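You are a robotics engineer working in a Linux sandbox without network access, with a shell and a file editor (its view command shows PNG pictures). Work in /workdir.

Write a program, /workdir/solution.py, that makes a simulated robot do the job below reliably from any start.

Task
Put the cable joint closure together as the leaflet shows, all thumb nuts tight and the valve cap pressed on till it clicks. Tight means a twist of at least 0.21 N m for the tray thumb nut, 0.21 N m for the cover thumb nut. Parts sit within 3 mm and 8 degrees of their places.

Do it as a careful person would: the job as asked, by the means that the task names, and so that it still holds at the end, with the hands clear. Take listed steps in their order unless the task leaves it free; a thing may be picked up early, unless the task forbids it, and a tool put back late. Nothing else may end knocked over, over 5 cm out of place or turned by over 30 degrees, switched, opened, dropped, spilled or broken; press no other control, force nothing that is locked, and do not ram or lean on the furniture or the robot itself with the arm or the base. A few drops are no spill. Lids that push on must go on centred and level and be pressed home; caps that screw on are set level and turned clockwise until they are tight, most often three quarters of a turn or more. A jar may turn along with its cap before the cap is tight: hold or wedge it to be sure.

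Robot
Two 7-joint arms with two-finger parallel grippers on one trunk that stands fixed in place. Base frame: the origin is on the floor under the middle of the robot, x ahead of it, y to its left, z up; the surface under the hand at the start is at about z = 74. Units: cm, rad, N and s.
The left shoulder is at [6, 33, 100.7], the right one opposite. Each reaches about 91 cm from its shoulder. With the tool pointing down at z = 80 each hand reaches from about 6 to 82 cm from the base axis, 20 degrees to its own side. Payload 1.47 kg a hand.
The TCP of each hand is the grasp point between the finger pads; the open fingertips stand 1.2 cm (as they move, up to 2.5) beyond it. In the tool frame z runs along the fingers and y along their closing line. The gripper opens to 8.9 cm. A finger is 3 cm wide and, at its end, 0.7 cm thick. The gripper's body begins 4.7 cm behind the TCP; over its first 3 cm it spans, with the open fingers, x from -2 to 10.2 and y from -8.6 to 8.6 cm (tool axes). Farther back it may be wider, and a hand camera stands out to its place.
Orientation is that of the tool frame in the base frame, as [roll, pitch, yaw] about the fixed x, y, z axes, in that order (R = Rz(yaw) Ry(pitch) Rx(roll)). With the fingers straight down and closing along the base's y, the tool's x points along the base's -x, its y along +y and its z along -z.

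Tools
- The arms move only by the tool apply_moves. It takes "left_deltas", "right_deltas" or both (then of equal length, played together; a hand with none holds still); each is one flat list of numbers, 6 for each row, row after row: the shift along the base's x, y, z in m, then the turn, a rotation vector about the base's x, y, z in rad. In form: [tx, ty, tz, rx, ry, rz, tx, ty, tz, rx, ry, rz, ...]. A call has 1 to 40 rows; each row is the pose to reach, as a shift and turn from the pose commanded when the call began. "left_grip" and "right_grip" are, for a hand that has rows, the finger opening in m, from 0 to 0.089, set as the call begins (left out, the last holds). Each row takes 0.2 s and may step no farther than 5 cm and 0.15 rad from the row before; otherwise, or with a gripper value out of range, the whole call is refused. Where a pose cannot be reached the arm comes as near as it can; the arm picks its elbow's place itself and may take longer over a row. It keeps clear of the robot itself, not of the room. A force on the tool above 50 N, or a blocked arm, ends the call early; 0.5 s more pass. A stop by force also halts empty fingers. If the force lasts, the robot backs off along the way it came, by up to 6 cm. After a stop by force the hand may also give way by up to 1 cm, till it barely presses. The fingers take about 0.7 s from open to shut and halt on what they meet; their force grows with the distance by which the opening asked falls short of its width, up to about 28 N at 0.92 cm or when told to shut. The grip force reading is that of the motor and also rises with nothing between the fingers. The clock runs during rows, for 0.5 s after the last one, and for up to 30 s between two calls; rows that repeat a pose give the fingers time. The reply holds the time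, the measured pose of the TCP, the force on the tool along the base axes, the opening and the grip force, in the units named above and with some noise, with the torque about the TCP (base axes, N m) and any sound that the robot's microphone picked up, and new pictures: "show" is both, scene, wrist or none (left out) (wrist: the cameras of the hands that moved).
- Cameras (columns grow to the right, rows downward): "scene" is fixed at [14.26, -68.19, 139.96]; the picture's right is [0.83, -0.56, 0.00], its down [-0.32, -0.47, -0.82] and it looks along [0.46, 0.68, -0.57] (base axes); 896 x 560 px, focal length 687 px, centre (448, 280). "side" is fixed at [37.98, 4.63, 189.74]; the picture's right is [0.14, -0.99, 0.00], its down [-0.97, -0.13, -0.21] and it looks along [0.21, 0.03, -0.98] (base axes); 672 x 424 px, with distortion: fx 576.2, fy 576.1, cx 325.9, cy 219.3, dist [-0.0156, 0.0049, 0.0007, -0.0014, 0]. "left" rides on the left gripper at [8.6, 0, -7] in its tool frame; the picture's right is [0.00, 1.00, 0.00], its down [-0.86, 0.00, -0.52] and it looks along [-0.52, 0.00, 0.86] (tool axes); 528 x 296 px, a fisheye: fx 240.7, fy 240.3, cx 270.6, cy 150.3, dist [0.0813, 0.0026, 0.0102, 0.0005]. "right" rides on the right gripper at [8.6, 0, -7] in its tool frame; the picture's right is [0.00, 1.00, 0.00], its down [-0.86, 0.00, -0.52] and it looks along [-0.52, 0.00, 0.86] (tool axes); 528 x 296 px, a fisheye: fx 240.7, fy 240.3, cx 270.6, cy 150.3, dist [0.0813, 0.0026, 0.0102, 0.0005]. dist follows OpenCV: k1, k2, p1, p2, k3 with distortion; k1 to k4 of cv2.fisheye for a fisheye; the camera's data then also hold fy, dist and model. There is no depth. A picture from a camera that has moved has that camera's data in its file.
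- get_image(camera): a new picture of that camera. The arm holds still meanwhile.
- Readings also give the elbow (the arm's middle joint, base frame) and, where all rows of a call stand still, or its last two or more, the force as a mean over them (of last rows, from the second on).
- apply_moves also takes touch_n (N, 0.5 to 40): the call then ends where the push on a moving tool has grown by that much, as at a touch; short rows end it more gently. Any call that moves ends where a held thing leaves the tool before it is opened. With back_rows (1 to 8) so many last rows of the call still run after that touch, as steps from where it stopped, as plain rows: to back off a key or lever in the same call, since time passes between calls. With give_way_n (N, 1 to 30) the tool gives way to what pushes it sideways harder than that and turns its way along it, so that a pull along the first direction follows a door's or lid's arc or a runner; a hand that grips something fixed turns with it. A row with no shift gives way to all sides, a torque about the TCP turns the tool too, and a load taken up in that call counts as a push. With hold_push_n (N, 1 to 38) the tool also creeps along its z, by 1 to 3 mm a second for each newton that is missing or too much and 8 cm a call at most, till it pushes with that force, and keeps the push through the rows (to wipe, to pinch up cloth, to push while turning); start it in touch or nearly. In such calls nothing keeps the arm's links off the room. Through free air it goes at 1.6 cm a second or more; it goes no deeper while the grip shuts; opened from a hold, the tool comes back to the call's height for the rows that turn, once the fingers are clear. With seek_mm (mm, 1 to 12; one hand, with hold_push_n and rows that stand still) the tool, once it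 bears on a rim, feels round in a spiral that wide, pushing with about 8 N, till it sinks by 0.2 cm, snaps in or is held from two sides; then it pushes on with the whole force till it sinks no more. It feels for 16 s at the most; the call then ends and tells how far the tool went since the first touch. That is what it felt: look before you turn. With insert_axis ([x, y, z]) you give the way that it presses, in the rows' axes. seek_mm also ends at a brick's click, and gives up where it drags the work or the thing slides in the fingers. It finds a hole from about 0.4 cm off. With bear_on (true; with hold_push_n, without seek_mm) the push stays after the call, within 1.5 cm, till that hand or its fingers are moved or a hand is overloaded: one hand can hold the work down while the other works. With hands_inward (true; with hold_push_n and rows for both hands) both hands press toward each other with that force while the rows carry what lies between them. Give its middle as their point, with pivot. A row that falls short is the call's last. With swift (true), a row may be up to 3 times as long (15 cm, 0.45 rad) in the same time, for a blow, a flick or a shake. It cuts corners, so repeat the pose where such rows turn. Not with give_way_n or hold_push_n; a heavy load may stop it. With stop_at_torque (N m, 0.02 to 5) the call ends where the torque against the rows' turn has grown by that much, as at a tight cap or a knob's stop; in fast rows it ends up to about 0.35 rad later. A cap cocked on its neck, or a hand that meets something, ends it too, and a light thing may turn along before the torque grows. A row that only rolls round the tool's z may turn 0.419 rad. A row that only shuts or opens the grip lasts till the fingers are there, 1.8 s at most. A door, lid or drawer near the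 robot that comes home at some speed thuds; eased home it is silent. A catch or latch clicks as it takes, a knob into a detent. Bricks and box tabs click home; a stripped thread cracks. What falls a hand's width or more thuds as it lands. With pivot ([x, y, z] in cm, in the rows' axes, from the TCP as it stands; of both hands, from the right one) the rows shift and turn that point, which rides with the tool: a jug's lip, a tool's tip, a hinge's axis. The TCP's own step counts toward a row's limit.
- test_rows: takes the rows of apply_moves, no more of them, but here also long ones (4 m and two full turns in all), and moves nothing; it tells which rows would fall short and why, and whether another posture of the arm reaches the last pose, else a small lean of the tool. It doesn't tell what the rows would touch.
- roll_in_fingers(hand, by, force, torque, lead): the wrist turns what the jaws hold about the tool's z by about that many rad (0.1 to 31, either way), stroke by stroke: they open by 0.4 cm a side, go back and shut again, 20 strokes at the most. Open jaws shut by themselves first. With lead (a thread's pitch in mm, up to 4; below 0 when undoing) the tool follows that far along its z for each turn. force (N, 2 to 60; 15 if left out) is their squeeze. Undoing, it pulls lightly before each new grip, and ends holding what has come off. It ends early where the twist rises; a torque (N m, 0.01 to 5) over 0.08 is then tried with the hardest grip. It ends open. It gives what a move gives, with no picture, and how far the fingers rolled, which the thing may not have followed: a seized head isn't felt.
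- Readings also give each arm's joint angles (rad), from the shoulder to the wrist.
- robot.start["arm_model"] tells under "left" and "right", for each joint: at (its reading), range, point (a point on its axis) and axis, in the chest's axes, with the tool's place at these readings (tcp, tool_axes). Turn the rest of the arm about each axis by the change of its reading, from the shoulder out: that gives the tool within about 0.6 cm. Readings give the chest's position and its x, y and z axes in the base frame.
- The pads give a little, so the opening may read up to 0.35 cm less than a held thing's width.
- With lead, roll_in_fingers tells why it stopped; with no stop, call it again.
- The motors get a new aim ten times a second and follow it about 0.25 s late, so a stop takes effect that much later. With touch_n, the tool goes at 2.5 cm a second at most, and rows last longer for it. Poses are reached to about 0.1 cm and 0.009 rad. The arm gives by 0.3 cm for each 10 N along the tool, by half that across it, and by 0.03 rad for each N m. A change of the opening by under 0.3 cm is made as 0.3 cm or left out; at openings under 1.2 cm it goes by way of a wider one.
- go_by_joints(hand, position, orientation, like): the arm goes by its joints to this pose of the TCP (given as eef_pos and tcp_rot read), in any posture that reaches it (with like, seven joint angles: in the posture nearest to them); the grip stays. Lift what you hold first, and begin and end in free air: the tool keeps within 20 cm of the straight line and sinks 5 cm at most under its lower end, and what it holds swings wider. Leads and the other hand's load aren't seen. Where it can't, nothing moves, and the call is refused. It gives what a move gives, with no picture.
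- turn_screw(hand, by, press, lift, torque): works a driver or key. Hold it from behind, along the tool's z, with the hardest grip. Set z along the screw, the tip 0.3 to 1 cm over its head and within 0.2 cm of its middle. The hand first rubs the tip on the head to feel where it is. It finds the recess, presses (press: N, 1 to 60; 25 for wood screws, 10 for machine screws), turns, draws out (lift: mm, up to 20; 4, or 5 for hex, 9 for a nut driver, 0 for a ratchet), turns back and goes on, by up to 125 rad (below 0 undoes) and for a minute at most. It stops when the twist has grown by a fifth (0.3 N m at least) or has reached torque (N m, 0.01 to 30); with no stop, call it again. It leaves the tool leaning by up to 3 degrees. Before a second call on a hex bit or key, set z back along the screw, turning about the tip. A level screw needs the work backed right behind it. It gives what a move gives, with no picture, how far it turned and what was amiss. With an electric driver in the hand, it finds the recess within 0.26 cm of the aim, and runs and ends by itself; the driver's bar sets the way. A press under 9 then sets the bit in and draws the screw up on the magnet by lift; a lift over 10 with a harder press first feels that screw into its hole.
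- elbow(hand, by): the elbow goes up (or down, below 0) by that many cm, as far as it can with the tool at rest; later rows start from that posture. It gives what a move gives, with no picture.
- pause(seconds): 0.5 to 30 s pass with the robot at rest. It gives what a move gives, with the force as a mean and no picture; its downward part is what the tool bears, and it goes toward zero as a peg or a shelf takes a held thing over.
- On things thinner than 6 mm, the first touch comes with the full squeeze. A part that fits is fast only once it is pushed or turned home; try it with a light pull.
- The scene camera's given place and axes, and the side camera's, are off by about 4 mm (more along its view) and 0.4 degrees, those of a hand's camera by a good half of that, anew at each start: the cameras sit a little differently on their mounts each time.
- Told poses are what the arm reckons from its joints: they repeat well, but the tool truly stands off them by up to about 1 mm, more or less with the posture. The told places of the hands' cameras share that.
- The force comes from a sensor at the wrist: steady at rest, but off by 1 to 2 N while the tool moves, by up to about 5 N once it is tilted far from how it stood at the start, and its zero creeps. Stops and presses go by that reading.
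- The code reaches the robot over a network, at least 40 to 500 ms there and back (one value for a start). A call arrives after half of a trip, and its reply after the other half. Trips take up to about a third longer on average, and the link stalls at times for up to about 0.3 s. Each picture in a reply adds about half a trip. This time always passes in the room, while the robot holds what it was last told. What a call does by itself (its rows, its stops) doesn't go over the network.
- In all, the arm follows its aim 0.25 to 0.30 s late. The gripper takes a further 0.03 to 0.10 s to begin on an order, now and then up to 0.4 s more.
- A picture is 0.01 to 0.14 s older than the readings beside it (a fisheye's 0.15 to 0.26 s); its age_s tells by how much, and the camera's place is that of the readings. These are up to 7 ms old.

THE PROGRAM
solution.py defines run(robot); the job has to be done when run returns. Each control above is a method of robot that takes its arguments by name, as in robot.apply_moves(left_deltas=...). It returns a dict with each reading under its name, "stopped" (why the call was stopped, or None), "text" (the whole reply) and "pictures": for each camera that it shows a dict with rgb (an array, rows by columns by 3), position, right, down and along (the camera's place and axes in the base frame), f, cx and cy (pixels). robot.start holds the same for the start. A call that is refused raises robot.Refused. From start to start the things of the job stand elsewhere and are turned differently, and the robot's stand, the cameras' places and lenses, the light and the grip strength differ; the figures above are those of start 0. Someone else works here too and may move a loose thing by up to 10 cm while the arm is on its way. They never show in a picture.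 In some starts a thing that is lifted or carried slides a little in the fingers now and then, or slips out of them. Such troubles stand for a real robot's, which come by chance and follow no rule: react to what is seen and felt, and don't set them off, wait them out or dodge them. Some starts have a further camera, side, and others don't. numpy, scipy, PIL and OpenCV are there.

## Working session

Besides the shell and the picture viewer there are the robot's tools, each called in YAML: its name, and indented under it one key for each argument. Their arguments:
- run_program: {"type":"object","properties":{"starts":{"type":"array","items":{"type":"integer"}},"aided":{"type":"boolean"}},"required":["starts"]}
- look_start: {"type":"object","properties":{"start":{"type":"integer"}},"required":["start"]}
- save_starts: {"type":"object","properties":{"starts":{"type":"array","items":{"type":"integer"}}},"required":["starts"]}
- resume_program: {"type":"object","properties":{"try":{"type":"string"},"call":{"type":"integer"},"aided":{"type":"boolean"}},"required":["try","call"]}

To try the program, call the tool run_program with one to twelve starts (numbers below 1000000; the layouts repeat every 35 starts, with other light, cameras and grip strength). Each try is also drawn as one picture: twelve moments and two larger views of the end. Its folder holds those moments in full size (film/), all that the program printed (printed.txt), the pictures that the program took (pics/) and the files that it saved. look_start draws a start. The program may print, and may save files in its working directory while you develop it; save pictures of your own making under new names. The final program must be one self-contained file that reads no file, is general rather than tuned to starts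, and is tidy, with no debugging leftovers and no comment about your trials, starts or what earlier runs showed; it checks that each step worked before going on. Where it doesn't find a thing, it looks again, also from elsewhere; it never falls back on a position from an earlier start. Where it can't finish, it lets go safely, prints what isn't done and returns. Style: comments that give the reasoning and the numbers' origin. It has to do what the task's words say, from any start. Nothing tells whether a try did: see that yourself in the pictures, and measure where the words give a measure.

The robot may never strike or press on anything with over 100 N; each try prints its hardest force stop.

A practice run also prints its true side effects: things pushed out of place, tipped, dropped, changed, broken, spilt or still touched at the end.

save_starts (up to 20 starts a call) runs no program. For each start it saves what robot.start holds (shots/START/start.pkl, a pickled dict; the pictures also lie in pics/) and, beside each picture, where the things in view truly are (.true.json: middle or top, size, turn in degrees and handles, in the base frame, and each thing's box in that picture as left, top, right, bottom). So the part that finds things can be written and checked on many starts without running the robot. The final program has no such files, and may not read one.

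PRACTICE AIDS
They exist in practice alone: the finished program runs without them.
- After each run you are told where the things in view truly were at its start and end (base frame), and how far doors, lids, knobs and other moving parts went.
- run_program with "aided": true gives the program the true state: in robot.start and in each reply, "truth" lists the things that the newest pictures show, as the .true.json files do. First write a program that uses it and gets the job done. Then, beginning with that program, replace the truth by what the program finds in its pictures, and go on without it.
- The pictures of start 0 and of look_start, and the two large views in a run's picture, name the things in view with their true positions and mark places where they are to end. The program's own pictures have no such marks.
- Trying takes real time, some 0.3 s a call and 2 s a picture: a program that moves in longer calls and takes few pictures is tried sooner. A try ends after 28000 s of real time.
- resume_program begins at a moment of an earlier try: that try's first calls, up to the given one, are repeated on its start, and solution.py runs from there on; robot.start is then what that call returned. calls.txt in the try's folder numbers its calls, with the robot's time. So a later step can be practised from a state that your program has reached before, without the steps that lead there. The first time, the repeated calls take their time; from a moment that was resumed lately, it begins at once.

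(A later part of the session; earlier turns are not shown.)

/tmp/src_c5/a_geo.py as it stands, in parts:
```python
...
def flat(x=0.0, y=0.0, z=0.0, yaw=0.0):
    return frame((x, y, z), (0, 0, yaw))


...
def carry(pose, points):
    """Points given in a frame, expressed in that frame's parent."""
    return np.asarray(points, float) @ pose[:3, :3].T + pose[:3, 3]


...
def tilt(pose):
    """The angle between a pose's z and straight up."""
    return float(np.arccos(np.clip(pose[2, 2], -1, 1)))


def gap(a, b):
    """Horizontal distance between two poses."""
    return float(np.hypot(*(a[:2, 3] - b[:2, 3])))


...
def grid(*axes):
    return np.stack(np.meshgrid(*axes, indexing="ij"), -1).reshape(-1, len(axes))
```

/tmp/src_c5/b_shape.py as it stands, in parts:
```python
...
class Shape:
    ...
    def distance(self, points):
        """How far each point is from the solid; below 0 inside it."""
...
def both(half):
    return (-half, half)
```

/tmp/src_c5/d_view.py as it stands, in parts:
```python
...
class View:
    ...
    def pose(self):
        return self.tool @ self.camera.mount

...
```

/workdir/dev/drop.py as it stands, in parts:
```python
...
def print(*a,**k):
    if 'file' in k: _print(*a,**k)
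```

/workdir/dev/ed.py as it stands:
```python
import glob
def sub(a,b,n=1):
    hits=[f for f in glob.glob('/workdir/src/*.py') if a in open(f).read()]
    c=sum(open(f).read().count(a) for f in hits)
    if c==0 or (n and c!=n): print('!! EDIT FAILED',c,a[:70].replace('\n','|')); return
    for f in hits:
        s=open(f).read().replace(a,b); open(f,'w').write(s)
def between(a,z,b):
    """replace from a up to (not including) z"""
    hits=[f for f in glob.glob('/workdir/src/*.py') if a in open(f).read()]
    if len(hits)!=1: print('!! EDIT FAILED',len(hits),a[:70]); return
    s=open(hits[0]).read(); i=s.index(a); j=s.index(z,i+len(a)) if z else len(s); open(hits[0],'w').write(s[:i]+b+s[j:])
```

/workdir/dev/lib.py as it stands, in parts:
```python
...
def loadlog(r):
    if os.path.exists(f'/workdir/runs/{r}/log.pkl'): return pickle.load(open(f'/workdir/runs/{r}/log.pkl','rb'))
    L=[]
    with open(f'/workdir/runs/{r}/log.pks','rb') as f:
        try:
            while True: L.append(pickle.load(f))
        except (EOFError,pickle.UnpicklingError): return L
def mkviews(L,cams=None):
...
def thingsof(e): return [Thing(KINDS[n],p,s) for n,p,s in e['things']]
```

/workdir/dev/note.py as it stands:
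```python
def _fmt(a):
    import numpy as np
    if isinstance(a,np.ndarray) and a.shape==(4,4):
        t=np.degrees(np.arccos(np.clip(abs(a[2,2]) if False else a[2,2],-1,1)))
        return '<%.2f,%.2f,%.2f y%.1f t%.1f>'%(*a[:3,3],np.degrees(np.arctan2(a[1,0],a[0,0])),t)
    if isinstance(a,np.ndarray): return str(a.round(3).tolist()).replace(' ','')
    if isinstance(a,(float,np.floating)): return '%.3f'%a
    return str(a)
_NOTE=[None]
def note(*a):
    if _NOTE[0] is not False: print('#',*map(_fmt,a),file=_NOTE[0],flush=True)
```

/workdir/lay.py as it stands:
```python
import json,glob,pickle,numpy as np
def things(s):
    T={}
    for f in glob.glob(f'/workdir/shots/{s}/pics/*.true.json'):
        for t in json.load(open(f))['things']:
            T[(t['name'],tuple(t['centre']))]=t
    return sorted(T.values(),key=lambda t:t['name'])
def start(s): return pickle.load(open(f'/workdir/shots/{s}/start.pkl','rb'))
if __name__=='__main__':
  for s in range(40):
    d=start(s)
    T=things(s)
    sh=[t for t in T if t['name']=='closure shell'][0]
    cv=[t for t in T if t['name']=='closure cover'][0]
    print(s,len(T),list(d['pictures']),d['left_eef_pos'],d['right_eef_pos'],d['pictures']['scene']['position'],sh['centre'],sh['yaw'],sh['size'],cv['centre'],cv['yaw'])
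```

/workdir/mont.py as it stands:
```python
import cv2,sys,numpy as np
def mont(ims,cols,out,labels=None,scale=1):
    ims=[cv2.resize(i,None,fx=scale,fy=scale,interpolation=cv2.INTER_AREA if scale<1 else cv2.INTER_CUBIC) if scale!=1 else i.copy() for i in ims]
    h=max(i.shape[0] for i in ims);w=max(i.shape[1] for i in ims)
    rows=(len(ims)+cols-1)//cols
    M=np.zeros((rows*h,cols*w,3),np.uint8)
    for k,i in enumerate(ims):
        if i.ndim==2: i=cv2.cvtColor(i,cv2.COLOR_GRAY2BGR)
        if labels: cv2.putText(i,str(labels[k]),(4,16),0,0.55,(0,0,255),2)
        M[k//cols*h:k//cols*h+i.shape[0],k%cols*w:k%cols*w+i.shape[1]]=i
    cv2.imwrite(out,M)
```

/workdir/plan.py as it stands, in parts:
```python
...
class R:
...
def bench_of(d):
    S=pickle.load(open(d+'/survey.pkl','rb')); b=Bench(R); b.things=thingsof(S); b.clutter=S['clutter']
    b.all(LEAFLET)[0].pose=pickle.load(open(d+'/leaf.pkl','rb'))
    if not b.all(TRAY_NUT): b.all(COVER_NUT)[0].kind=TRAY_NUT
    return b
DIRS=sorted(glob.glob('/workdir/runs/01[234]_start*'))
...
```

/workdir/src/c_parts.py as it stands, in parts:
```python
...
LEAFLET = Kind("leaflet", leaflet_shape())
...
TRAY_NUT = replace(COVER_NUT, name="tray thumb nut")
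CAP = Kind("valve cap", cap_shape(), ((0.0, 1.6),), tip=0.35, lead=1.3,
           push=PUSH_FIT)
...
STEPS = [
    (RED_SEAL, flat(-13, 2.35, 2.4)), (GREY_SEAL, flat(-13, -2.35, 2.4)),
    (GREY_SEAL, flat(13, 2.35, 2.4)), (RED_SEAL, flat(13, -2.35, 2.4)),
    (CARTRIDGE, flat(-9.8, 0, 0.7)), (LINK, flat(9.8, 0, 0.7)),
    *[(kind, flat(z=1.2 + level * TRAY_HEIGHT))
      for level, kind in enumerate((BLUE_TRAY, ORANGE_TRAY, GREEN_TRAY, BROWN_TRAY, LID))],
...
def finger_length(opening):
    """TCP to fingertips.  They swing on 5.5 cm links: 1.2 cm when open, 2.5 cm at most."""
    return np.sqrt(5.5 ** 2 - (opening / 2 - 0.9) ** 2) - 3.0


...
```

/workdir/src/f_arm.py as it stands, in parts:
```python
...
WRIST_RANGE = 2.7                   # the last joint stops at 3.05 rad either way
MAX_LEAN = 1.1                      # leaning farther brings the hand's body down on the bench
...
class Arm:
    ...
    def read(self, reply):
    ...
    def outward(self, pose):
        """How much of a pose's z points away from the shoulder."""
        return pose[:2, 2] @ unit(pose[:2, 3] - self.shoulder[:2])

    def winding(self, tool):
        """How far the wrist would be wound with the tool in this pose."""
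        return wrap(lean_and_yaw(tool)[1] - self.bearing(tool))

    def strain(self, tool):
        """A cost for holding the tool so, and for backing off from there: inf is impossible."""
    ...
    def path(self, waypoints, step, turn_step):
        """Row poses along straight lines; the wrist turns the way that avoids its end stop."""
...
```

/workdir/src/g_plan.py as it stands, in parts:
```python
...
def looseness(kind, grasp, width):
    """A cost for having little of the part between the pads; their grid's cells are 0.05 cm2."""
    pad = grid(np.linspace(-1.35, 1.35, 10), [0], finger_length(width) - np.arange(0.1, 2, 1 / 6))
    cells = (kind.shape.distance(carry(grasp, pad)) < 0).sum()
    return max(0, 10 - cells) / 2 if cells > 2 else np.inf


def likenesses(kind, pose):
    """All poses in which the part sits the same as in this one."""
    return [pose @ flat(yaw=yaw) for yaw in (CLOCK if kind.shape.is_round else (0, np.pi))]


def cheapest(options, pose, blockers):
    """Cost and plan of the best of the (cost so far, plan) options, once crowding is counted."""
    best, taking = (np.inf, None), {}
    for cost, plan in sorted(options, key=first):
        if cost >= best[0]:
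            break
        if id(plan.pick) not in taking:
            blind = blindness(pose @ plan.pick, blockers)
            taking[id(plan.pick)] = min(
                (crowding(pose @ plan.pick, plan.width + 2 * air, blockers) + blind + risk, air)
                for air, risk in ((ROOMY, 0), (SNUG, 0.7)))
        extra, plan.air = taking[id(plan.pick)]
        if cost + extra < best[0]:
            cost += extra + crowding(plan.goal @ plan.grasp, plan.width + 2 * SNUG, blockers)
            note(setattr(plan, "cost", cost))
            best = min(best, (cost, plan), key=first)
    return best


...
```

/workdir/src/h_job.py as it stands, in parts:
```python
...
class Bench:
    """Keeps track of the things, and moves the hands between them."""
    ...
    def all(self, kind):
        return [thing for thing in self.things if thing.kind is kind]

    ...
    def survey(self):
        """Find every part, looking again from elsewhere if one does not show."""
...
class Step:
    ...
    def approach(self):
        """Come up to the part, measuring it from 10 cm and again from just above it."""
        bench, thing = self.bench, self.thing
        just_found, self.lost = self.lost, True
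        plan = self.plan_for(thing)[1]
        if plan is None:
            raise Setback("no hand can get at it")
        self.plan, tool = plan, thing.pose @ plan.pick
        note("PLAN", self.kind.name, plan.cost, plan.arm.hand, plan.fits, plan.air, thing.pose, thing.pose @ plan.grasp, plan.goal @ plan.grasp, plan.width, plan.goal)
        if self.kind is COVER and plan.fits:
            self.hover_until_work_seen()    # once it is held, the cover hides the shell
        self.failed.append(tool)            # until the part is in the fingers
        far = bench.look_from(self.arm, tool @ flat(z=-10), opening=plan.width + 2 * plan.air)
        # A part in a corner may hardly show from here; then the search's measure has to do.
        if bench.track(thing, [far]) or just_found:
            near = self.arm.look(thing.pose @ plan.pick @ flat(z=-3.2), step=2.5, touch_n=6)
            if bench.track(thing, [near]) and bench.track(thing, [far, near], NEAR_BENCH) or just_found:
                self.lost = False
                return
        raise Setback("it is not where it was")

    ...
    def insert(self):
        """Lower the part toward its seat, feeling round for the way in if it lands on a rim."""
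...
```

```bash
cd /workdir && cat > /tmp/e2.py <<'EOF'
exec(open('/workdir/dev/ed.py').read())
between('def looseness(','def likenesses(','''def looseness(kind, grasp, width):
    """A cost for having less than half a square centimetre (10 cells) of a pad on the part."""
    xs, zs = np.linspace(-1.35, 1.35, 10), finger_length(width) - np.arange(0.1, 2, 1 / 6)
    cells = min((kind.shape.distance(carry(grasp, grid(xs, [y], zs))) < 0).sum()
                for y in both(width / 2 - 0.1))
    return max(0, 10 - cells) / 2 if cells > 2 else np.inf


''')
EOF
python3 /tmp/e2.py; cat dev/lib.py | head -30; (OMP_NUM_THREADS=1 python3 plan.py 0 > /tmp/p0 2>&1 & OMP_NUM_THREADS=1 python3 plan.py 1 > /tmp/p1 2>&1; wait); cat /tmp/p0 /tmp/p1 | sort
```

```text
import glob,pickle,sys,json,os,time
sys.path.insert(0,'/workdir')
exec(open('/workdir/dev/note.py').read())
for f in sorted(glob.glob('/workdir/src/*.py')): exec(compile(open(f).read(),f,'exec'))
from mont import mont
np.set_printoptions(precision=3,suppress=True,linewidth=170)
def toolpose(st,h): return frame(st[h+'_eef_pos'],Rotation.from_euler('xyz',st[h+'_tcp_rot']).as_rotvec())
def loadlog(r):
    if os.path.exists(f'/workdir/runs/{r}/log.pkl'): return pickle.load(open(f'/workdir/runs/{r}/log.pkl','rb'))
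    L=[]
    with open(f'/workdir/runs/{r}/log.pks','rb') as f:
        try:
            while True: L.append(pickle.load(f))
        except (EOFError,pickle.UnpicklingError): return L
def mkviews(L,cams=None):
    cams={} if cams is None else cams; V=[]
    for e in L:
        h=e['cam']
        if h not in('left','right'): continue
        T=toolpose(e['state'],h)
        if h not in cams: cams[h]=Camera(e['pic'],T)
        V.append(View(e['pic']['rgb'],cams[h],T,e['state'][h+'_width']))
    return V
def overlay(view,items,scale=2,blockers=(),crop=None):
    im=cv2.resize(np.clip(view.rgb,0,255).astype(np.uint8)[...,::-1],None,fx=scale,fy=scale,interpolation=cv2.INTER_CUBIC)
    for sh,P in items:
        pts,_=visible_edges(view,sh,P,list(blockers))
        for u,v in view.pixels(carry(P,pts)): cv2.circle(im,(int(((u+.5)*scale-.5)*8),int(((v+.5)*scale-.5)*8)),6,(255,0,255),-1,cv2.LINE_AA,3)
    if crop:
        sh,P=items[0]; c=view.pixels(carry(P,sh.middle))*scale; im=cv2.getRectSubPix(im,(crop,crop),(float(c[0]),float(c[1])))
# None
# None
# None
# None
# None
# None
# None
# None
# None
# None
# None
# None
# None
# None
# None
# None
# None
# None
# None
# None
# None
# None
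# None
# None
# None
# None
# None
# None
# None
# None
# None
# None
# None
# None
# None
# None
# None
# None
# None
# None
# None
# None
# None
# None
# None
# None
# None
# None
# None
# None
# None
# None
# None
# None
# None
# None
# None
# None
# None
# None
# None
# None
# None
# None
# None
# None
# None
# None
# None
# None
# None
# None
# None
# None
# None
# None
# None
# None
# None
# None
# None
# None
# None
# None
# None
# None
# None
# None
# None
# None
# None
# None
# None
# None
# None
# None
# None
# None
# None
# None
# None
# None
# None
# None
# None
# None
# None
# None
# None
# None
# None
# None
# None
# None
# None
# None
# None
# None
# None
# None
# None
# None
# None
# None
# None
# None
# None
# None
# None
# None
# None
# None
# None
# None
# None
# None
# None
# None
# None
# None
# None
# None
# None
# None
# None
# None
# None
# None
# None
# None
# None
# None
# None
# None
# None
# None
# None
# None
# None
# None
# None
# None
# None
# None
# None
# None
# None
# None
# None
# None
# None
# None
# None
# None
# None
# None
# None
# None
# None
# None
# None
# None
# None
# None
# None
# None
# None
# None
# None
# None
# None
# None
# None
# None
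# None
# None
# None
# None
# None
# None
# None
# None
# None
# None
# None
# None
# None
# None
# None
# None
# None
# None
# None
# None
# None
# None
# None
# None
# None
# None
# None
# None
# None
# None
# None
# None
# None
# None
# None
# None
# None
# None
# None
# None
# None
# None
# None
# None
# None
# None
# None
# None
# None
# None
# None
# None
# None
# None
# None
# None
# None
# None
# None
# None
# None
# None
# None
# None
# None
# None
# None
# None
# None
# None
# None
# None
# None
# None
# None
# None
# None
# None
# None
# None
# None
# None
# None
# None
# None
# None
# None
# None
# None
# None
# None
# None
# None
# None
# None
# None
# None
# None
# None
# None
# None
# None
# None
# None
# None
# None
# None
# None
# None
# None
# None
# None
# None
# None
# None
# None
# None
# None
# None
# None
# None
# None
# None
# None
# None
# None
# None
# None
# None
# None
# None
# None
# None
# None
# None
# None
# None
# None
# None
# None
# None
# None
# None
# None
# None
# None
# None
# None
# None
# None
# None
# None
# None
# None
# None
# None
# None
# None
# None
# None
# None
# None
# None
# None
# None
# None
# None
# None
# None
# None
# None
# None
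# None
# None
# None
# None
# None
# None
# None
# None
# None
# None
# None
# None
# None
# None
# None
# None
# None
# None
# None
# None
# None
# None
# None
# None
# None
# None
# None
# None
# None
# None
# None
# None
# None
# None
# None
# None
# None
# None
# None
# None
# None
# None
# None
# None
# None
# None
# None
# None
# None
# None
# None
# None
# None
# None
# None
# None
# None
# None
# None
# None
# None
# None
# None
# None
# None
# None
# None
# None
# None
# None
# None
# None
# None
# None
# None
# None
# None
# None
# None
# None
# None
# None
# None
# None
# None
# None
# None
# None
# None
# None
# None
# None
# None
# None
# None
# None
# None
# None
# None
# None
# None
# None
# None
# None
# None
# None
# None
# None
# None
# None
# None
# None
# None
# None
# None
# None
# None
# None
# None
# None
# None
# None
# None
# None
# None
# None
# None
# None
# None
# None
# None
# None
# None
# None
# None
# None
# None
# None
# None
# None
# None
# None
# None
# None
# None
# None
# None
# None
# None
# None
# None
# None
# None
# None
# None
# None
# None
# None
# None
# None
# None
# None
# None
# None
# None
# None
# None
# None
# None
# None
# None
# None
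# None
# None
# None
# None
# None
# None
# None
# None
# None
# None
# None
# None
# None
# None
# None
# None
# None
# None
# None
# None
# None
# None
# None
# None
# None
# None
# None
# None
# None
# None
# None
# None
# None
# None
# None
# None
# None
# None
# None
# None
# None
# None
# None
# None
# None
# None
# None
# None
# None
# None
# None
# None
# None
# None
# None
# None
# None
# None
# None
# None
# None
# None
# None
# None
# None
# None
# None
# None
# None
# None
# None
# None
# None
# None
# None
# None
# None
# None
# None
# None
# None
# None
# None
# None
# None
# None
# None
# None
# None
# None
# None
# None
# None
# None
# None
# None
# None
# None
# None
# None
# None
# None
# None
# None
# None
# None
# None
# None
# None
# None
# None
# None
# None
# None
# None
# None
# None
# None
# None
# None
# None
# None
# None
# None
# None
# None
# None
# None
# None
# None
# None
# None
# None
# None
# None
# None
# None
# None
# None
# None
# None
# None
# None
# None
# None
# None
# None
# None
# None
# None
# None
# None
# None
# None
# None
# None
# None
# None
# None
# None
# None
# None
# None
# None
# None
# None
# None
# None
# None
# None
# None
# None
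# None
# None
# None
# None
# None
# None
# None
# None
# None
# None
# None
# None
# None
# None
# None
# None
# None
# None
# None
# None
# None
# None
# None
# None
# None
# None
# None
# None
# None
# None
# None
# None
# None
# None
# None
# None
# None
# None
# None
# None
# None
# None
# None
# None
# None
# None
# None
# None
# None
# None
# None
# None
# None
# None
# None
# None
# None
# None
# None
# None
# None
# None
# None
# None
# None
# None
# None
# None
# None
# None
# None
# None
# None
# None
# None
# None
# None
# None
# None
# None
# None
# None
# None
# None
# None
# None
# None
# None
# None
# None
# None
# None
# None
# None
# None
# None
# None
# None
# None
# None
# None
# None
# None
# None
# None
# None
# None
# None
# None
# None
# None
# None
# None
# None
# None
# None
# None
# None
# None
# None
# None
# None
# None
# None
# None
# None
# None
# None
# None
# None
# None
# None
# None
# None
# None
# None
# None
# None
# None
# None
# None
# None
# None
# None
# None
# None
# None
# None
# None
# None
# None
# None
# None
# None
# None
# None
# None
# None
# None
# None
# None
# None
# None
# None
# None
# None
# None
# None
# None
# None
# None
# None
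# None
# None
# None
# None
# None
# None
# None
# None
# None
# None
# None
# None
# None
# None
# None
# None
# None
# None
# None
# None
# None
# None
# None
# None
# None
# None
# None
# None
# None
# None
# None
# None
# None
# None
# None
# None
# None
# None
# None
# None
# None
# None
# None
# None
# None
# None
# None
# None
# None
# None
# None
# None
# None
# None
# None
# None
# None
# None
# None
# None
# None
# None
# None
# None
# None
# None
# None
# None
# None
# None
# None
# None
# None
# None
# None
# None
# None
# None
# None
# None
# None
# None
# None
# None
# None
# None
# None
# None
# None
# None
# None
# None
# None
# None
# None
# None
# None
# None
# None
# None
# None
# None
# None
# None
# None
# None
# None
# None
# None
# None
# None
# None
# None
# None
# None
# None
# None
# None
# None
# None
# None
# None
# None
# None
# None
# None
# None
# None
# None
# None
# None
# None
# None
# None
# None
# None
# None
# None
# None
# None
# None
# None
# None
# None
# None
# None
# None
# None
# None
# None
# None
# None
# None
# None
# None
# None
# None
# None
# None
# None
# None
# None
# None
# None
# None
# None
# None
# None
# None
# None
# None
# None
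# None
# None
# None
# None
# None
# None
# None
# None
# None
# None
# None
# None
# None
# None
# None
# None
# None
# None
# None
# None
# None
# None
# None
# None
# None
# None
# None
# None
# None
# None
# None
# None
# None
# None
# None
# None
# None
# None
# None
# None
# None
# None
# None
# None
# None
# None
# None
# None
# None
# None
# None
# None
# None
# None
# None
# None
# None
# None
# None
# None
# None
# None
# None
# None
# None
# None
# None
# None
# None
# None
# None
# None
# None
# None
# None
# None
# None
# None
# None
# None
# None
# None
# None
# None
# None
# None
# None
# None
# None
# None
# None
# None
# None
# None
# None
# None
# None
# None
# None
# None
# None
# None
# None
# None
# None
# None
# None
# None
# None
# None
# None
# None
# None
# None
# None
# None
# None
# None
# None
# None
# None
# None
# None
# None
# None
# None
# None
# None
# None
# None
# None
# None
# None
# None
# None
# None
# None
# None
# None
# None
# None
# None
# None
# None
# None
# None
# None
# None
# None
# None
# None
# None
# None
# None
# None
# None
# None
# None
# None
# None
# None
# None
# None
# None
# None
# None
# None
# None
# None
# None
# None
# None
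# None
# None
# None
# None
# None
# None
# None
# None
# None
# None
# None
# None
# None
# None
# None
# None
# None
# None
# None
# None
# None
# None
# None
# None
# None
# None
# None
# None
# None
# None
# None
# None
# None
# None
# None
# None
# None
# None
# None
# None
# None
# None
# None
# None
# None
# None
# None
# None
# None
# None
# None
# None
# None
# None
# None
# None
# None
# None
# None
# None
# None
# None
# None
# None
# None
# None
# None
# None
# None
# None
# None
# None
# None
# None
# None
# None
# None
# None
# None
# None
# None
# None
# None
# None
# None
# None
# None
# None
# None
# None
# None
# None
# None
# None
# None
# None
# None
# None
# None
# None
# None
# None
# None
# None
# None
# None
# None
# None
# None
# None
# None
# None
# None
# None
# None
# None
# None
# None
# None
# None
# None
# None
# None
# None
# None
# None
# None
# None
# None
# None
# None
# None
# None
# None
# None
# None
# None
# None
# None
# None
# None
# None
# None
# None
# None
# None
# None
# None
# None
# None
# None
# None
# None
# None
# None
# None
# None
# None
# None
# None
# None
# None
# None
# None
# None
# None
# None
# None
# None
# None
# None
# None
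# None
# None
# None
# None
# None
# None
# None
# None
# None
# None
# None
# None
# None
# None
# None
# None
# None
# None
# None
# None
# None
# None
# None
# None
# None
# None
# None
# None
# None
# None
# None
# None
# None
# None
# None
# None
# None
# None
# None
# None
# None
# None
# None
# None
# None
# None
# None
# None
# None
# None
# None
# None
# None
# None
# None
# None
# None
# None
# None
# None
# None
# None
# None
# None
# None
# None
# None
# None
# None
# None
# None
# None
# None
# None
# None
# None
# None
# None
# None
# None
# None
# None
# None
# None
# None
# None
# None
# None
# None
# None
# None
# None
# None
# None
# None
# None
# None
# None
# None
# None
# None
# None
# None
# None
# None
# None
# None
# None
# None
# None
# None
# None
# None
# None
# None
# None
# None
# None
# None
# None
# None
# None
# None
# None
# None
# None
# None
# None
# None
# None
# None
# None
# None
# None
# None
# None
# None
# None
# None
# None
# None
# None
# None
# None
# None
# None
# None
# None
# None
# None
# None
# None
# None
# None
# None
# None
# None
# None
# None
# None
# None
# None
# None
# None
# None
# None
# None
# None
# None
# None
# None
# None
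# None
# None
# None
# None
# None
# None
# None
# None
# None
# None
# None
# None
# None
# None
# None
# None
# None
# None
# None
# None
# None
# None
# None
# None
# None
# None
# None
# None
# None
# None
# None
# None
# None
# None
# None
# None
# None
# None
# None
# None
# None
# None
# None
# None
# None
# None
# None
# None
# None
# None
# None
# None
# None
# None
# None
# None
# None
# None
# None
# None
# None
# None
# None
# None
# None
# None
# None
# None
# None
# None
# None
# None
# None
# None
# None
# None
# None
# None
# None
# None
# None
# None
# None
# None
# None
# None
# None
# None
# None
# None
# None
# None
# None
# None
# None
# None
# None
# None
# None
# None
# None
# None
# None
# None
# None
# None
# None
# None
# None
# None
# None
# None
# None
# None
# None
# None
# None
# None
# None
# None
# None
# None
# None
# None
# None
# None
# None
# None
# None
# None
# None
# None
# None
# None
# None
# None
# None
# None
# None
# None
# None
# None
# None
# None
# None
# None
# None
# None
# None
# None
# None
# None
# None
# None
# None
# None
# None
# None
# None
# None
# None
# None
# None
# None
# None
# None
# None
# None
# None
# None
# None
# None
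# None
# None
# None
# None
# None
# None
# None
# None
# None
# None
# None
# None
# None
# None
# None
# None
# None
# None
# None
# None
# None
# None
# None
# None
# None
# None
# None
# None
# None
# None
# None
# None
# None
# None
# None
# None
# None
# None
# None
# None
# None
# None
# None
# None
# None
# None
# None
# None
# None
# None
# None
# None
# None
# None
# None
# None
# None
# None
# None
# None
# None
# None
# None
# None
# None
# None
# None
# None
# None
# None
# None
# None
# None
# None
# None
# None
# None
# None
# None
# None
# None
# None
# None
# None
# None
# None
# None
# None
# None
# None
# None
# None
# None
# None
# None
# None
# None
# None
# None
# None
# None
# None
# None
# None
# None
# None
# None
# None
# None
# None
# None
# None
# None
# None
# None
# None
# None
# None
# None
# None
# None
# None
# None
# None
# None
# None
# None
# None
# None
# None
# None
# None
# None
# None
# None
# None
# None
# None
# None
# None
# None
# None
# None
# None
# None
# None
# None
# None
# None
# None
# None
# None
# None
# None
# None
# None
# None
# None
# None
# None
# None
# None
# None
# None
# None
# None
# None
# None
# None
# None
# None
# None
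# None
# None
# None
# None
# None
# None
< truncated lines 1951-14617 >
...e
# None
# None
# None
# None
# None
# None
# None
# None
# None
# None
# None
# None
# None
# None
# None
# None
# None
# None
# None
# None
# None
# None
# None
# None
# None
# None
# None
# None
# None
# None
# None
# None
# None
# None
# None
# None
# None
# None
# None
# None
# None
# None
# None
# None
# None
# None
# None
# None
# None
# None
# None
# None
# None
# None
# None
# None
# None
# None
# None
# None
# None
# None
# None
# None
# None
# None
# None
# None
# None
# None
# None
# None
# None
# None
# None
# None
# None
# None
# None
# None
# None
# None
# None
# None
# None
# None
# None
# None
# None
# None
# None
# None
# None
# None
# None
# None
# None
# None
# None
# None
# None
# None
# None
# None
# None
# None
# None
# None
# None
# None
# None
# None
# None
# None
# None
# None
# None
# None
# None
# None
# None
# None
# None
# None
# None
# None
# None
# None
# None
# None
# None
# None
# None
# None
# None
# None
# None
# None
# None
# None
# None
# None
# None
# None
# None
# None
# None
# None
# None
# None
# None
# None
# None
# None
# None
# None
# None
# None
# None
# None
# None
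# None
# None
# None
# None
# None
# None
# None
# None
# None
# None
# None
# None
# None
# None
# None
# None
# None
# None
# None
# None
# None
# None
# None
# None
# None
# None
# None
# None
# None
# None
# None
# None
# None
# None
# None
# None
# None
# None
# None
# None
# None
# None
# None
# None
# None
# None
# None
# None
# None
# None
# None
# None
# None
# None
# None
# None
# None
# None
# None
# None
# None
# None
# None
# None
# None
# None
# None
# None
# None
# None
# None
# None
# None
# None
# None
# None
# None
# None
# None
# None
# None
# None
# None
# None
# None
# None
# None
# None
# None
# None
# None
# None
# None
# None
# None
# None
# None
# None
# None
# None
# None
# None
# None
# None
# None
# None
# None
# None
# None
# None
# None
# None
# None
# None
# None
# None
# None
# None
# None
# None
# None
# None
# None
# None
# None
# None
# None
# None
# None
# None
# None
# None
# None
# None
# None
# None
# None
# None
# None
# None
# None
# None
# None
# None
# None
# None
# None
# None
# None
# None
# None
# None
# None
# None
# None
# None
# None
# None
# None
# None
# None
# None
# None
# None
# None
# None
# None
# None
# None
# None
# None
# None
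# None
# None
# None
# None
# None
# None
# None
# None
# None
# None
# None
# None
# None
# None
# None
# None
# None
# None
# None
# None
# None
# None
# None
# None
# None
# None
# None
# None
# None
# None
# None
# None
# None
# None
# None
# None
# None
# None
# None
# None
# None
# None
# None
# None
# None
# None
# None
# None
# None
# None
# None
# None
# None
# None
# None
# None
# None
# None
# None
# None
# None
# None
# None
# None
# None
# None
# None
# None
# None
# None
# None
# None
# None
# None
# None
# None
# None
# None
# None
# None
# None
# None
# None
# None
# None
# None
# None
# None
# None
# None
# None
# None
# None
# None
# None
# None
# None
# None
# None
# None
# None
# None
# None
# None
# None
# None
# None
# None
# None
# None
# None
# None
# None
# None
# None
# None
# None
# None
# None
# None
# None
# None
# None
# None
# None
# None
# None
# None
# None
# None
# None
# None
# None
# None
# None
# None
# None
# None
# None
# None
# None
# None
# None
# None
# None
# None
# None
# None
# None
# None
# None
# None
# None
# None
# None
# None
# None
# None
# None
# None
# None
# None
# None
# None
# None
# None
# None
# None
# None
# None
# None
# None
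# None
# None
# None
# None
# None
# None
# None
# None
# None
# None
# None
# None
# None
# None
# None
# None
# None
# None
# None
# None
# None
# None
# None
# None
# None
# None
# None
# None
# None
# None
# None
# None
# None
# None
# None
# None
# None
# None
# None
# None
# None
# None
# None
# None
# None
# None
# None
# None
# None
# None
# None
# None
# None
# None
# None
# None
# None
# None
# None
# None
# None
# None
# None
# None
# None
# None
# None
# None
# None
# None
# None
# None
# None
# None
# None
# None
# None
# None
# None
# None
# None
# None
# None
# None
# None
# None
# None
# None
# None
# None
# None
# None
# None
# None
# None
# None
# None
# None
# None
# None
# None
# None
# None
# None
# None
# None
# None
# None
# None
# None
# None
# None
# None
# None
# None
# None
# None
# None
# None
# None
# None
# None
# None
# None
# None
# None
# None
# None
# None
# None
# None
# None
# None
# None
# None
# None
# None
# None
# None
# None
# None
# None
# None
# None
# None
# None
# None
# None
# None
# None
# None
# None
# None
# None
# None
# None
# None
# None
# None
# None
# None
# None
# None
# None
# None
# None
# None
# None
# None
# None
# None
# None
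# None
# None
# None
# None
# None
# None
# None
# None
# None
# None
# None
# None
# None
# None
# None
# None
# None
# None
# None
# None
# None
# None
# None
# None
# None
# None
# None
# None
# None
# None
# None
# None
# None
# None
# None
# None
# None
# None
# None
# None
# None
# None
# None
# None
# None
# None
# None
# None
# None
# None
# None
# None
# None
# None
# None
# None
# None
# None
# None
# None
# None
# None
# None
# None
# None
# None
# None
# None
# None
# None
# None
# None
# None
# None
# None
# None
# None
# None
# None
# None
# None
# None
# None
# None
# None
# None
# None
# None
# None
# None
# None
# None
# None
# None
# None
# None
# None
# None
# None
# None
# None
# None
# None
# None
# None
# None
# None
# None
# None
# None
# None
# None
# None
# None
# None
# None
# None
# None
# None
# None
# None
# None
# None
# None
# None
# None
# None
# None
# None
# None
# None
# None
# None
# None
# None
# None
# None
# None
# None
# None
# None
# None
# None
# None
# None
# None
# None
# None
# None
# None
# None
# None
# None
# None
# None
# None
# None
# None
# None
# None
# None
# None
# None
# None
# None
# None
# None
# None
# None
# None
# None
# None
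# None
# None
# None
# None
# None
# None
# None
# None
# None
# None
# None
# None
# None
# None
# None
# None
# None
# None
# None
# None
# None
# None
# None
# None
# None
# None
# None
# None
# None
# None
# None
# None
# None
# None
# None
# None
# None
# None
# None
# None
# None
# None
# None
# None
# None
# None
# None
# None
# None
# None
# None
# None
# None
# None
# None
# None
# None
# None
# None
# None
# None
# None
# None
# None
# None
# None
# None
# None
# None
# None
# None
# None
# None
# None
# None
# None
# None
# None
# None
# None
# None
# None
# None
# None
# None
# None
# None
# None
# None
# None
# None
# None
# None
# None
# None
# None
# None
# None
# None
# None
# None
# None
# None
# None
# None
# None
# None
# None
# None
# None
# None
# None
# None
# None
# None
# None
# None
# None
# None
# None
# None
# None
# None
# None
# None
# None
# None
# None
# None
# None
# None
# None
# None
# None
# None
# None
# None
# None
# None
# None
# None
# None
# None
# None
# None
# None
# None
# None
# None
# None
# None
# None
# None
# None
# None
# None
# None
# None
# None
# None
# None
# None
# None
# None
# None
# None
# None
# None
# None
# None
# None
# None
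# None
# None
# None
# None
# None
# None
# None
# None
# None
# None
# None
# None
# None
# None
# None
# None
# None
# None
# None
# None
# None
# None
# None
# None
# None
# None
# None
# None
# None
# None
# None
# None
# None
# None
# None
# None
# None
# None
# None
# None
# None
# None
# None
# None
# None
# None
# None
# None
# None
# None
# None
# None
# None
# None
# None
# None
# None
# None
# None
# None
# None
# None
# None
# None
# None
# None
# None
# None
# None
# None
# None
# None
# None
# None
# None
# None
# None
# None
# None
# None
# None
# None
# None
# None
# None
# None
# None
# None
# None
# None
# None
# None
# None
# None
# None
# None
# None
# None
# None
# None
# None
# None
# None
# None
# None
# None
# None
# None
# None
# None
# None
# None
# None
# None
# None
# None
# None
# None
# None
# None
# None
# None
# None
# None
# None
# None
# None
# None
# None
# None
# None
# None
# None
# None
# None
# None
# None
# None
# None
# None
# None
# None
# None
# None
# None
# None
# None
# None
# None
# None
# None
# None
# None
# None
# None
# None
# None
# None
# None
# None
# None
# None
# None
# None
# None
# None
# None
# None
# None
# None
# None
# None
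# None
# None
# None
# None
# None
# None
# None
# None
# None
# None
# None
# None
# None
# None
# None
# None
# None
# None
# None
# None
# None
# None
# None
# None
# None
# None
# None
# None
# None
# None
# None
# None
# None
# None
# None
# None
# None
# None
# None
# None
# None
# None
# None
# None
# None
# None
# None
# None
# None
# None
# None
# None
# None
# None
# None
# None
# None
# None
# None
# None
# None
# None
# None
# None
# None
# None
# None
# None
# None
# None
# None
# None
# None
# None
# None
# None
# None
# None
# None
# None
# None
# None
# None
# None
# None
# None
# None
# None
# None
# None
# None
# None
# None
# None
# None
# None
# None
# None
# None
# None
# None
# None
# None
# None
# None
# None
# None
# None
# None
# None
# None
# None
# None
# None
# None
# None
# None
# None
# None
# None
# None
# None
# None
# None
# None
# None
# None
# None
# None
# None
# None
# None
# None
# None
# None
# None
# None
# None
# None
# None
# None
# None
# None
# None
# None
# None
# None
# None
# None
# None
# None
# None
# None
# None
# None
# None
# None
# None
# None
# None
# None
# None
# None
# None
# None
# None
# None
# None
# None
# None
# None
# None
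# None
# None
# None
# None
# None
# None
# None
# None
# None
# None
# None
# None
# None
# None
# None
# None
# None
# None
# None
# None
# None
# None
# None
# None
# None
# None
# None
# None
# None
# None
# None
# None
# None
# None
# None
# None
# None
# None
# None
# None
# None
# None
# None
# None
# None
# None
# None
# None
# None
# None
# None
# None
# None
# None
# None
# None
# None
# None
# None
# None
# None
# None
# None
# None
# None
# None
# None
# None
# None
# None
# None
# None
# None
# None
# None
# None
# None
# None
# None
# None
# None
# None
# None
# None
# None
# None
# None
# None
# None
# None
# None
# None
# None
# None
# None
# None
# None
# None
# None
# None
# None
# None
# None
# None
# None
# None
# None
# None
# None
# None
# None
# None
# None
# None
# None
# None
# None
# None
# None
# None
# None
# None
# None
# None
# None
# None
# None
# None
# None
# None
# None
# None
# None
# None
# None
# None
# None
# None
# None
# None
# None
# None
# None
# None
# None
# None
# None
# None
# None
# None
# None
# None
# None
# None
# None
# None
# None
# None
# None
# None
# None
# None
# None
# None
# None
# None
# None
# None
# None
# None
# None
# None
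# None
# None
# None
# None
# None
# None
# None
# None
# None
# None
# None
# None
# None
# None
# None
# None
# None
# None
# None
# None
# None
# None
# None
# None
# None
# None
# None
# None
# None
# None
# None
# None
# None
# None
# None
# None
# None
# None
# None
# None
# None
# None
# None
# None
# None
# None
# None
# None
# None
# None
# None
# None
# None
# None
# None
# None
# None
# None
# None
# None
# None
# None
# None
# None
# None
# None
# None
# None
# None
# None
# None
# None
# None
# None
# None
# None
# None
# None
# None
# None
# None
# None
# None
# None
# None
# None
# None
# None
# None
# None
# None
# None
# None
# None
# None
# None
# None
# None
# None
# None
# None
# None
# None
# None
# None
# None
# None
# None
# None
# None
# None
# None
# None
# None
# None
# None
# None
# None
# None
# None
# None
# None
# None
# None
# None
# None
# None
# None
# None
# None
# None
# None
# None
# None
# None
# None
# None
# None
# None
# None
# None
# None
# None
# None
# None
# None
# None
# None
# None
# None
# None
# None
# None
# None
# None
# None
# None
# None
# None
# None
# None
# None
# None
# None
# None
# None
# None
# None
# None
# None
# None
# None
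# None
# None
# None
# None
# None
# None
# None
# None
# None
# None
# None
# None
# None
# None
# None
# None
# None
# None
# None
# None
# None
# None
# None
# None
# None
# None
# None
# None
# None
# None
# None
# None
# None
# None
# None
# None
# None
# None
# None
# None
# None
# None
# None
# None
# None
# None
# None
# None
# None
# None
# None
# None
# None
# None
# None
# None
# None
# None
# None
# None
# None
# None
# None
# None
# None
# None
# None
# None
# None
# None
# None
# None
# None
# None
# None
# None
# None
# None
# None
# None
# None
# None
# None
# None
# None
# None
# None
# None
# None
# None
# None
# None
# None
# None
# None
# None
# None
# None
# None
# None
# None
# None
# None
# None
# None
# None
# None
# None
# None
# None
# None
# None
# None
# None
# None
# None
# None
# None
# None
# None
# None
# None
# None
# None
# None
# None
# None
# None
# None
# None
# None
# None
# None
# None
# None
# None
# None
# None
# None
# None
# None
# None
# None
# None
# None
# None
# None
# None
# None
# None
# None
# None
# None
# None
# None
# None
# None
# None
# None
# None
# None
# None
# None
# None
# None
# None
# None
# None
# None
# None
# None
# None
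# None
# None
# None
# None
# None
# None
# None
# None
# None
# None
# None
# None
# None
# None
# None
# None
# None
# None
# None
# None
# None
# None
# None
# None
# None
# None
# None
# None
# None
# None
# None
# None
# None
# None
# None
# None
# None
# None
# None
# None
# None
# None
# None
# None
# None
# None
# None
# None
# None
# None
# None
# None
# None
# None
# None
# None
# None
# None
# None
# None
# None
# None
# None
# None
# None
# None
# None
# None
# None
# None
# None
# None
# None
# None
# None
# None
# None
# None
# None
# None
# None
# None
# None
# None
# None
# None
# None
# None
# None
# None
# None
# None
# None
# None
# None
# None
# None
# None
# None
# None
# None
# None
# None
# None
# None
# None
# None
# None
# None
# None
# None
# None
# None
# None
# None
# None
# None
# None
# None
# None
# None
# None
# None
# None
# None
# None
# None
# None
# None
# None
# None
# None
# None
# None
# None
# None
# None
# None
00 11s tray th:3.8S15(r0.9) cover t:3.2S15(r3.0)
01 10s
02 10s
03 11s blankin:8.1S27skew(r1.3) cover t:3.1S0(r3.0)
04 13s tray th:3.5S15(r1.2) cover t:3.5S15(r1.8)
05 11s cartrid:4.3S30(r3.0) tray th:4.2S30(r3.0) cover t:2.9S0(r3.0)
06 9s
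07 12s cover t:3.3S15(r1.4)
08 10s cover t:4.3S30(r1.6)
09 11s cover t:2.9S0(r3.0)
10 9s
11 9s cover t:4.4S30(r2.1)
12 11s blankin:7.6S23skew(r1.9)
13 8s tray th:3.3S15(r3.0)
14 10s blankin:4.8S30(r2.4) cartridge:NONE
15 11s cover t:3.2S15(r1.0)
16 9s
17 8s
18 12s cover t:3.7S15(r0.8)
19 9s
20 9s
21 9s earth l:3.8S15(r2.1)
22 12s cover t:3.3S15(r1.4)
23 9s
24 13s earth l:4.1S15(r2.4) cover t:3.2S15(r1.9)
25 12s earth l:5.2S30(r3.0)
26 12s cable s:4.9S30(r1.7) tray th:3.2S15(r1.3)
27 11s
28 10s
29 13s cover t:3.2S15(r1.3)
30 10s
31 12s cover t:2.9S0(r3.0)
32 10s
33 10s
34 12s blankin:5.4S30(r1.4) cover t:3.2S15(r1.6)
```

```bash
cd /workdir && cat > /tmp/e3.py <<'EOF'
exec(open('/workdir/dev/ed.py').read())
sub('''            note(setattr(plan, "cost", cost))
''','')
sub('note("PLAN", self.kind.name, plan.cost,','note("PLAN", self.kind.name, 0.0,')
EOF
python3 /tmp/e3.py; cat > /tmp/t1.py <<'EOF'
import sys; sys.path.insert(0,'/workdir')
from plan import *
for d in DIRS:
    b=bench_of(d)
    far=sorted(((min(np.linalg.norm(t.pose[:2,3]-a.shoulder[:2]) for a in b.arms),t.kind.name,t.pose[:2,3].round(1).tolist()) for t in b.things if t.kind is not LEAFLET),reverse=True)[0]
    if far[0]>78: print(int(d[-3:])%35,far)
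m=R.start['arm_model']['left']
print(m['range'],m['at']); print(m['point']); print(m['axis']); print(m['tcp'])
EOF
python3 /tmp/t1.py 2>&1 | grep -v '^#' | head -40; ls *.py | tr '\n' ' '
```

```text
0 (np.float64(78.17309203050684), 'tray thumb nut', [84.1, 36.1])
3 (np.float64(81.48968479215736), 'blanking seal', [86.4, -19.8])
5 (np.float64(80.65358883585183), 'cartridge', [86.7, -33.5])
8 (np.float64(80.76426077741189), 'cover thumb nut', [86.4, 40.3])
11 (np.float64(79.78997004375364), 'cover thumb nut', [84.5, 18.8])
12 (np.float64(79.63390474425613), 'blanking seal', [85.6, -32.9])
14 (np.float64(86.17843683823423), 'cartridge', [92.2, -32.6])
15 (np.float64(78.19055549418846), 'orange tray', [82.2, -15.4])
25 (np.float64(82.24216598022547), 'earth link', [88.2, -34.3])
26 (np.float64(78.11958269191916), 'cable seal', [79.1, 5.3])
33 (np.float64(80.59042116078902), 'tray lid', [86.5, -29.1])
[[-3.05433, 3.05433], [-2.02458, 2.05949], [-3.05433, 3.05433], [-0.05236, 3.15905], [-3.05433, 3.05433], [-1.65806, 3.10669], [-3.05433, 3.05433]] [-0.943, -0.47595, 0.78156, 2.16316, 0.33824, 1.34355, 2.8414]
[[6.0, 33.0, 0.0], [6.0, 33.0, 0.0], [-1.88, 22.14, 26.04], [3.05, 22.64, 27.75], [37.27, 30.52, 27.11], [37.27, 30.52, 27.11], [44.52, 32.76, 17.41]]
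[[0.0, 0.0, -1.0], [-0.8093, 0.5874, 0.0], [0.2691, 0.3708, -0.8889], [-0.2066, 0.9237, 0.3227], [-0.9307, -0.2873, 0.2265], [-0.2951, 0.9555, -0.0004], [0.001, 0.0008, 1.0]]
[44.51, 32.74, 2.43]
build.py cands.py dr.py lay.py mock.py mont.py plan.py rough.py showcase.py sm.py solution.py survchk.py 
```

```bash
cd /workdir && cat > /tmp/e4.py <<'EOF'
exec(open('/workdir/dev/ed.py').read())
between('    def strain(self, tool):','        across = max(0','''    def strain(self, tool):
        """A cost for holding the tool so, and for backing off from there: inf is impossible."""
        lean, wound, slack = np.pi - tilt(tool), abs(self.winding(tool)), self.slack(tool)
        if slack < 0 or lean > MAX_LEAN or wound > WRIST_RANGE:
            return np.inf
        # The nearer the hand, the steeper the forearm; a tool in line with it makes the wrist flip.
        if not -0.55 < self.outward(tool) < 0.83 - 0.015 * slack:
            return np.inf
        # The arm folds no farther than to where the wrist is some 26 cm from the shoulder.
        if self.slack(tool @ flat(z=-4)) < -0.5 or self.slack(tool @ flat(z=-10)) > 38:
            return np.inf
''')
EOF
python3 /tmp/e4.py; (OMP_NUM_THREADS=1 python3 plan.py 0 > /tmp/p0 2>&1 & OMP_NUM_THREADS=1 python3 plan.py 1 > /tmp/p1 2>&1; wait); cat /tmp/p0 /tmp/p1 | grep -v '^#' | sort | awk 'NF>2' | head -40
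```

```text
00 13s tray th:3.8S15(r0.9) cover t:3.2S15(r3.0)
03 10s blankin:8.1S27skew(r1.3)
04 14s tray th:3.5S15(r1.2) cover t:3.5S15(r1.8)
05 12s cartrid:4.4S30(r3.0) tray th:4.2S30(r3.0) cover t:2.9S0(r3.0)
07 15s cover t:3.3S15(r1.4)
08 12s cover t:4.3S30(r1.6)
09 12s cover t:2.9S0(r3.0)
11 10s cover t:4.4S30(r2.1)
12 12s blankin:7.6S23skew(r1.9)
13 9s tray th:3.3S15(r3.0)
14 11s blankin:4.8S30(r2.4) cartrid:6.0S45(r3.0)
15 12s cover t:3.2S15(r1.0)
18 13s cover t:3.7S15(r0.8)
21 10s earth l:3.8S15(r2.1)
22 14s cover t:3.3S15(r1.4)
24 15s earth l:4.1S15(r2.4) cover t:3.2S15(r1.9)
25 13s earth l:5.2S30(r3.0)
26 13s cable s:4.9S30(r1.7) tray th:3.2S15(r1.3)
29 14s cover t:3.2S15(r1.3)
31 12s cover t:2.9S0(r3.0)
34 15s blankin:5.4S30(r1.4) cover t:3.2S15(r1.6)
```

```bash
cd /workdir && cat survchk.py | head -40; cat cands.py | head -30
```

```text
exec(open('/workdir/dev/lib.py').read())
import lay
KN={'closure shell':[SHELL],'closure cover':[COVER],'blanking seal':[RED_SEAL],'cable seal':[GREY_SEAL],'desiccant cartridge':[CARTRIDGE],'earth link':[LINK],'splice tray':[BLUE_TRAY,ORANGE_TRAY,GREEN_TRAY,BROWN_TRAY],'tray lid':[LID],'tray thumb nut':[TRAY_NUT],'cover thumb nut':[COVER_NUT]}
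from collections import Counter
need=Counter(k.name for k,_ in STEPS)+Counter(['shell','leaflet'])
for d in sorted(glob.glob('/workdir/runs/01[234]_start*')):
    s=int(d.split('start')[1]); S=pickle.load(open(d+'/survey.pkl','rb')); T=thingsof(S)
    miss=need-Counter(t.kind.name for t in T); worst=0
    for t in lay.things(s%35):
        if t['name'] in KN:
            e=min([np.hypot(*(x.pose[:2,3]-t['centre'][:2])) for x in T if x.kind in KN[t['name']]]+[99]); worst=max(worst,e)
    lf=[_fmt(t.pose) for t in T if t.kind is LEAFLET]
    print(s,s%35,'worst %.2f'%worst,dict(miss) or '',*lf, 'cap',[t.pose[:2,3].round() for t in T if t.kind is CAP][0])
import sys,re
for r in sys.argv[1:]:
    out=[];cur=None
    for l in open(f'/workdir/runs/{r}/trace.txt'):
        if l.startswith('# PLAN'): break
        if l.startswith('# search'): cur=[l.split()[2][:4]]; out.append(cur); seen=[]
        m=re.match(r'#\s+cand \w+ ([\d.]+) <([-\d.]+),([-\d.]+).*> ([-\d.]+)',l)
        if m and float(m[4])>0:
            p=(float(m[2]),float(m[3]))
            if all(abs(p[0]-q[0])+abs(p[1]-q[1])>(9 if len(out)<7 or cur[0]=='leaf' else 2) for q in seen): seen.append(p); cur.append(m[1][2:4])
    N=dict(oran=2,blan=2,cabl=2)
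    print(r[4:],' '.join(c[0]+':'+','.join(c[1:(n:=5 if i==10 else N.get(c[0],1))+1])+'|'+''.join(c[n+1:n+2]) for i,c in enumerate(out)))
```

```bash
cd /workdir && cat > resurvey.py <<'EOF'
# replays the recorded survey pictures through the current survey code
exec(open('/workdir/dev/lib.py').read())
import lay
from collections import Counter
need=Counter(k.name for k,_ in STEPS)+Counter(['shell','leaflet'])
class R:
    start=lay.start(0)
    class Refused(Exception): pass
CAND=[]
def note(*a):
    if a[0]=='search': CAND.append([a[1]])
    if a[0]=='   cand' and a[4]>0 and all(gap(a[3],p)>2 for _,p in CAND[-1][1:]): CAND[-1].append((a[2],a[3]))
for d in sorted(glob.glob('/workdir/runs/01[234]_start*'))[int(sys.argv[1])::2]:
    t0=time.time(); CAND.clear(); cams={}; V=mkviews(loadlog(os.path.basename(d)),cams); S=thingsof(pickle.load(open(d+'/survey.pkl','rb')))
    b=Bench(R)
    for a in b.arms: a.camera=cams[a.hand]; a.view=lambda r,a=a:[v for v in V if v.camera is a.camera][0]
    b.sweep=lambda second=False: V[16:32] if second else V[2:10]; b.circle_shell=lambda: V[10:16]
    try: b.survey()
    except Exception as e: print(d[-3:],'EXC',repr(e)); continue
    miss=need-Counter(t.kind.name for t in b.things)
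    off=[(t.kind.name,round(e,2)) for t in b.things if t.kind is not LEAFLET and (e:=min([gap(t.pose,x.pose) for x in S if x.kind is t.kind]+[99]))>0.25]
    sc=' '.join(c[0][:4]+':'+','.join('%d'%(100*s) for s,_ in c[1:n+2]) for c in CAND for n in [{'cable seal':2}.get(c[0],1)] if c[0] in('cable seal','tray lid','valve cap'))
    print('%02d'%(int(d[-3:])%35),len(V),dict(miss) or '',off or '',sc,flush=True)
EOF
(OMP_NUM_THREADS=1 python3 resurvey.py 0 > /tmp/p0 2>&1 & OMP_NUM_THREADS=1 python3 resurvey.py 1 > /tmp/p1 2>&1; wait); cat /tmp/p0 /tmp/p1 | grep -v '^#' | sort | cut -c1-200 | head -40
```

```text
Still running in the background as job /tmp/bash_jobs.1000/8e83a7c8da38 (pid 6198).
```

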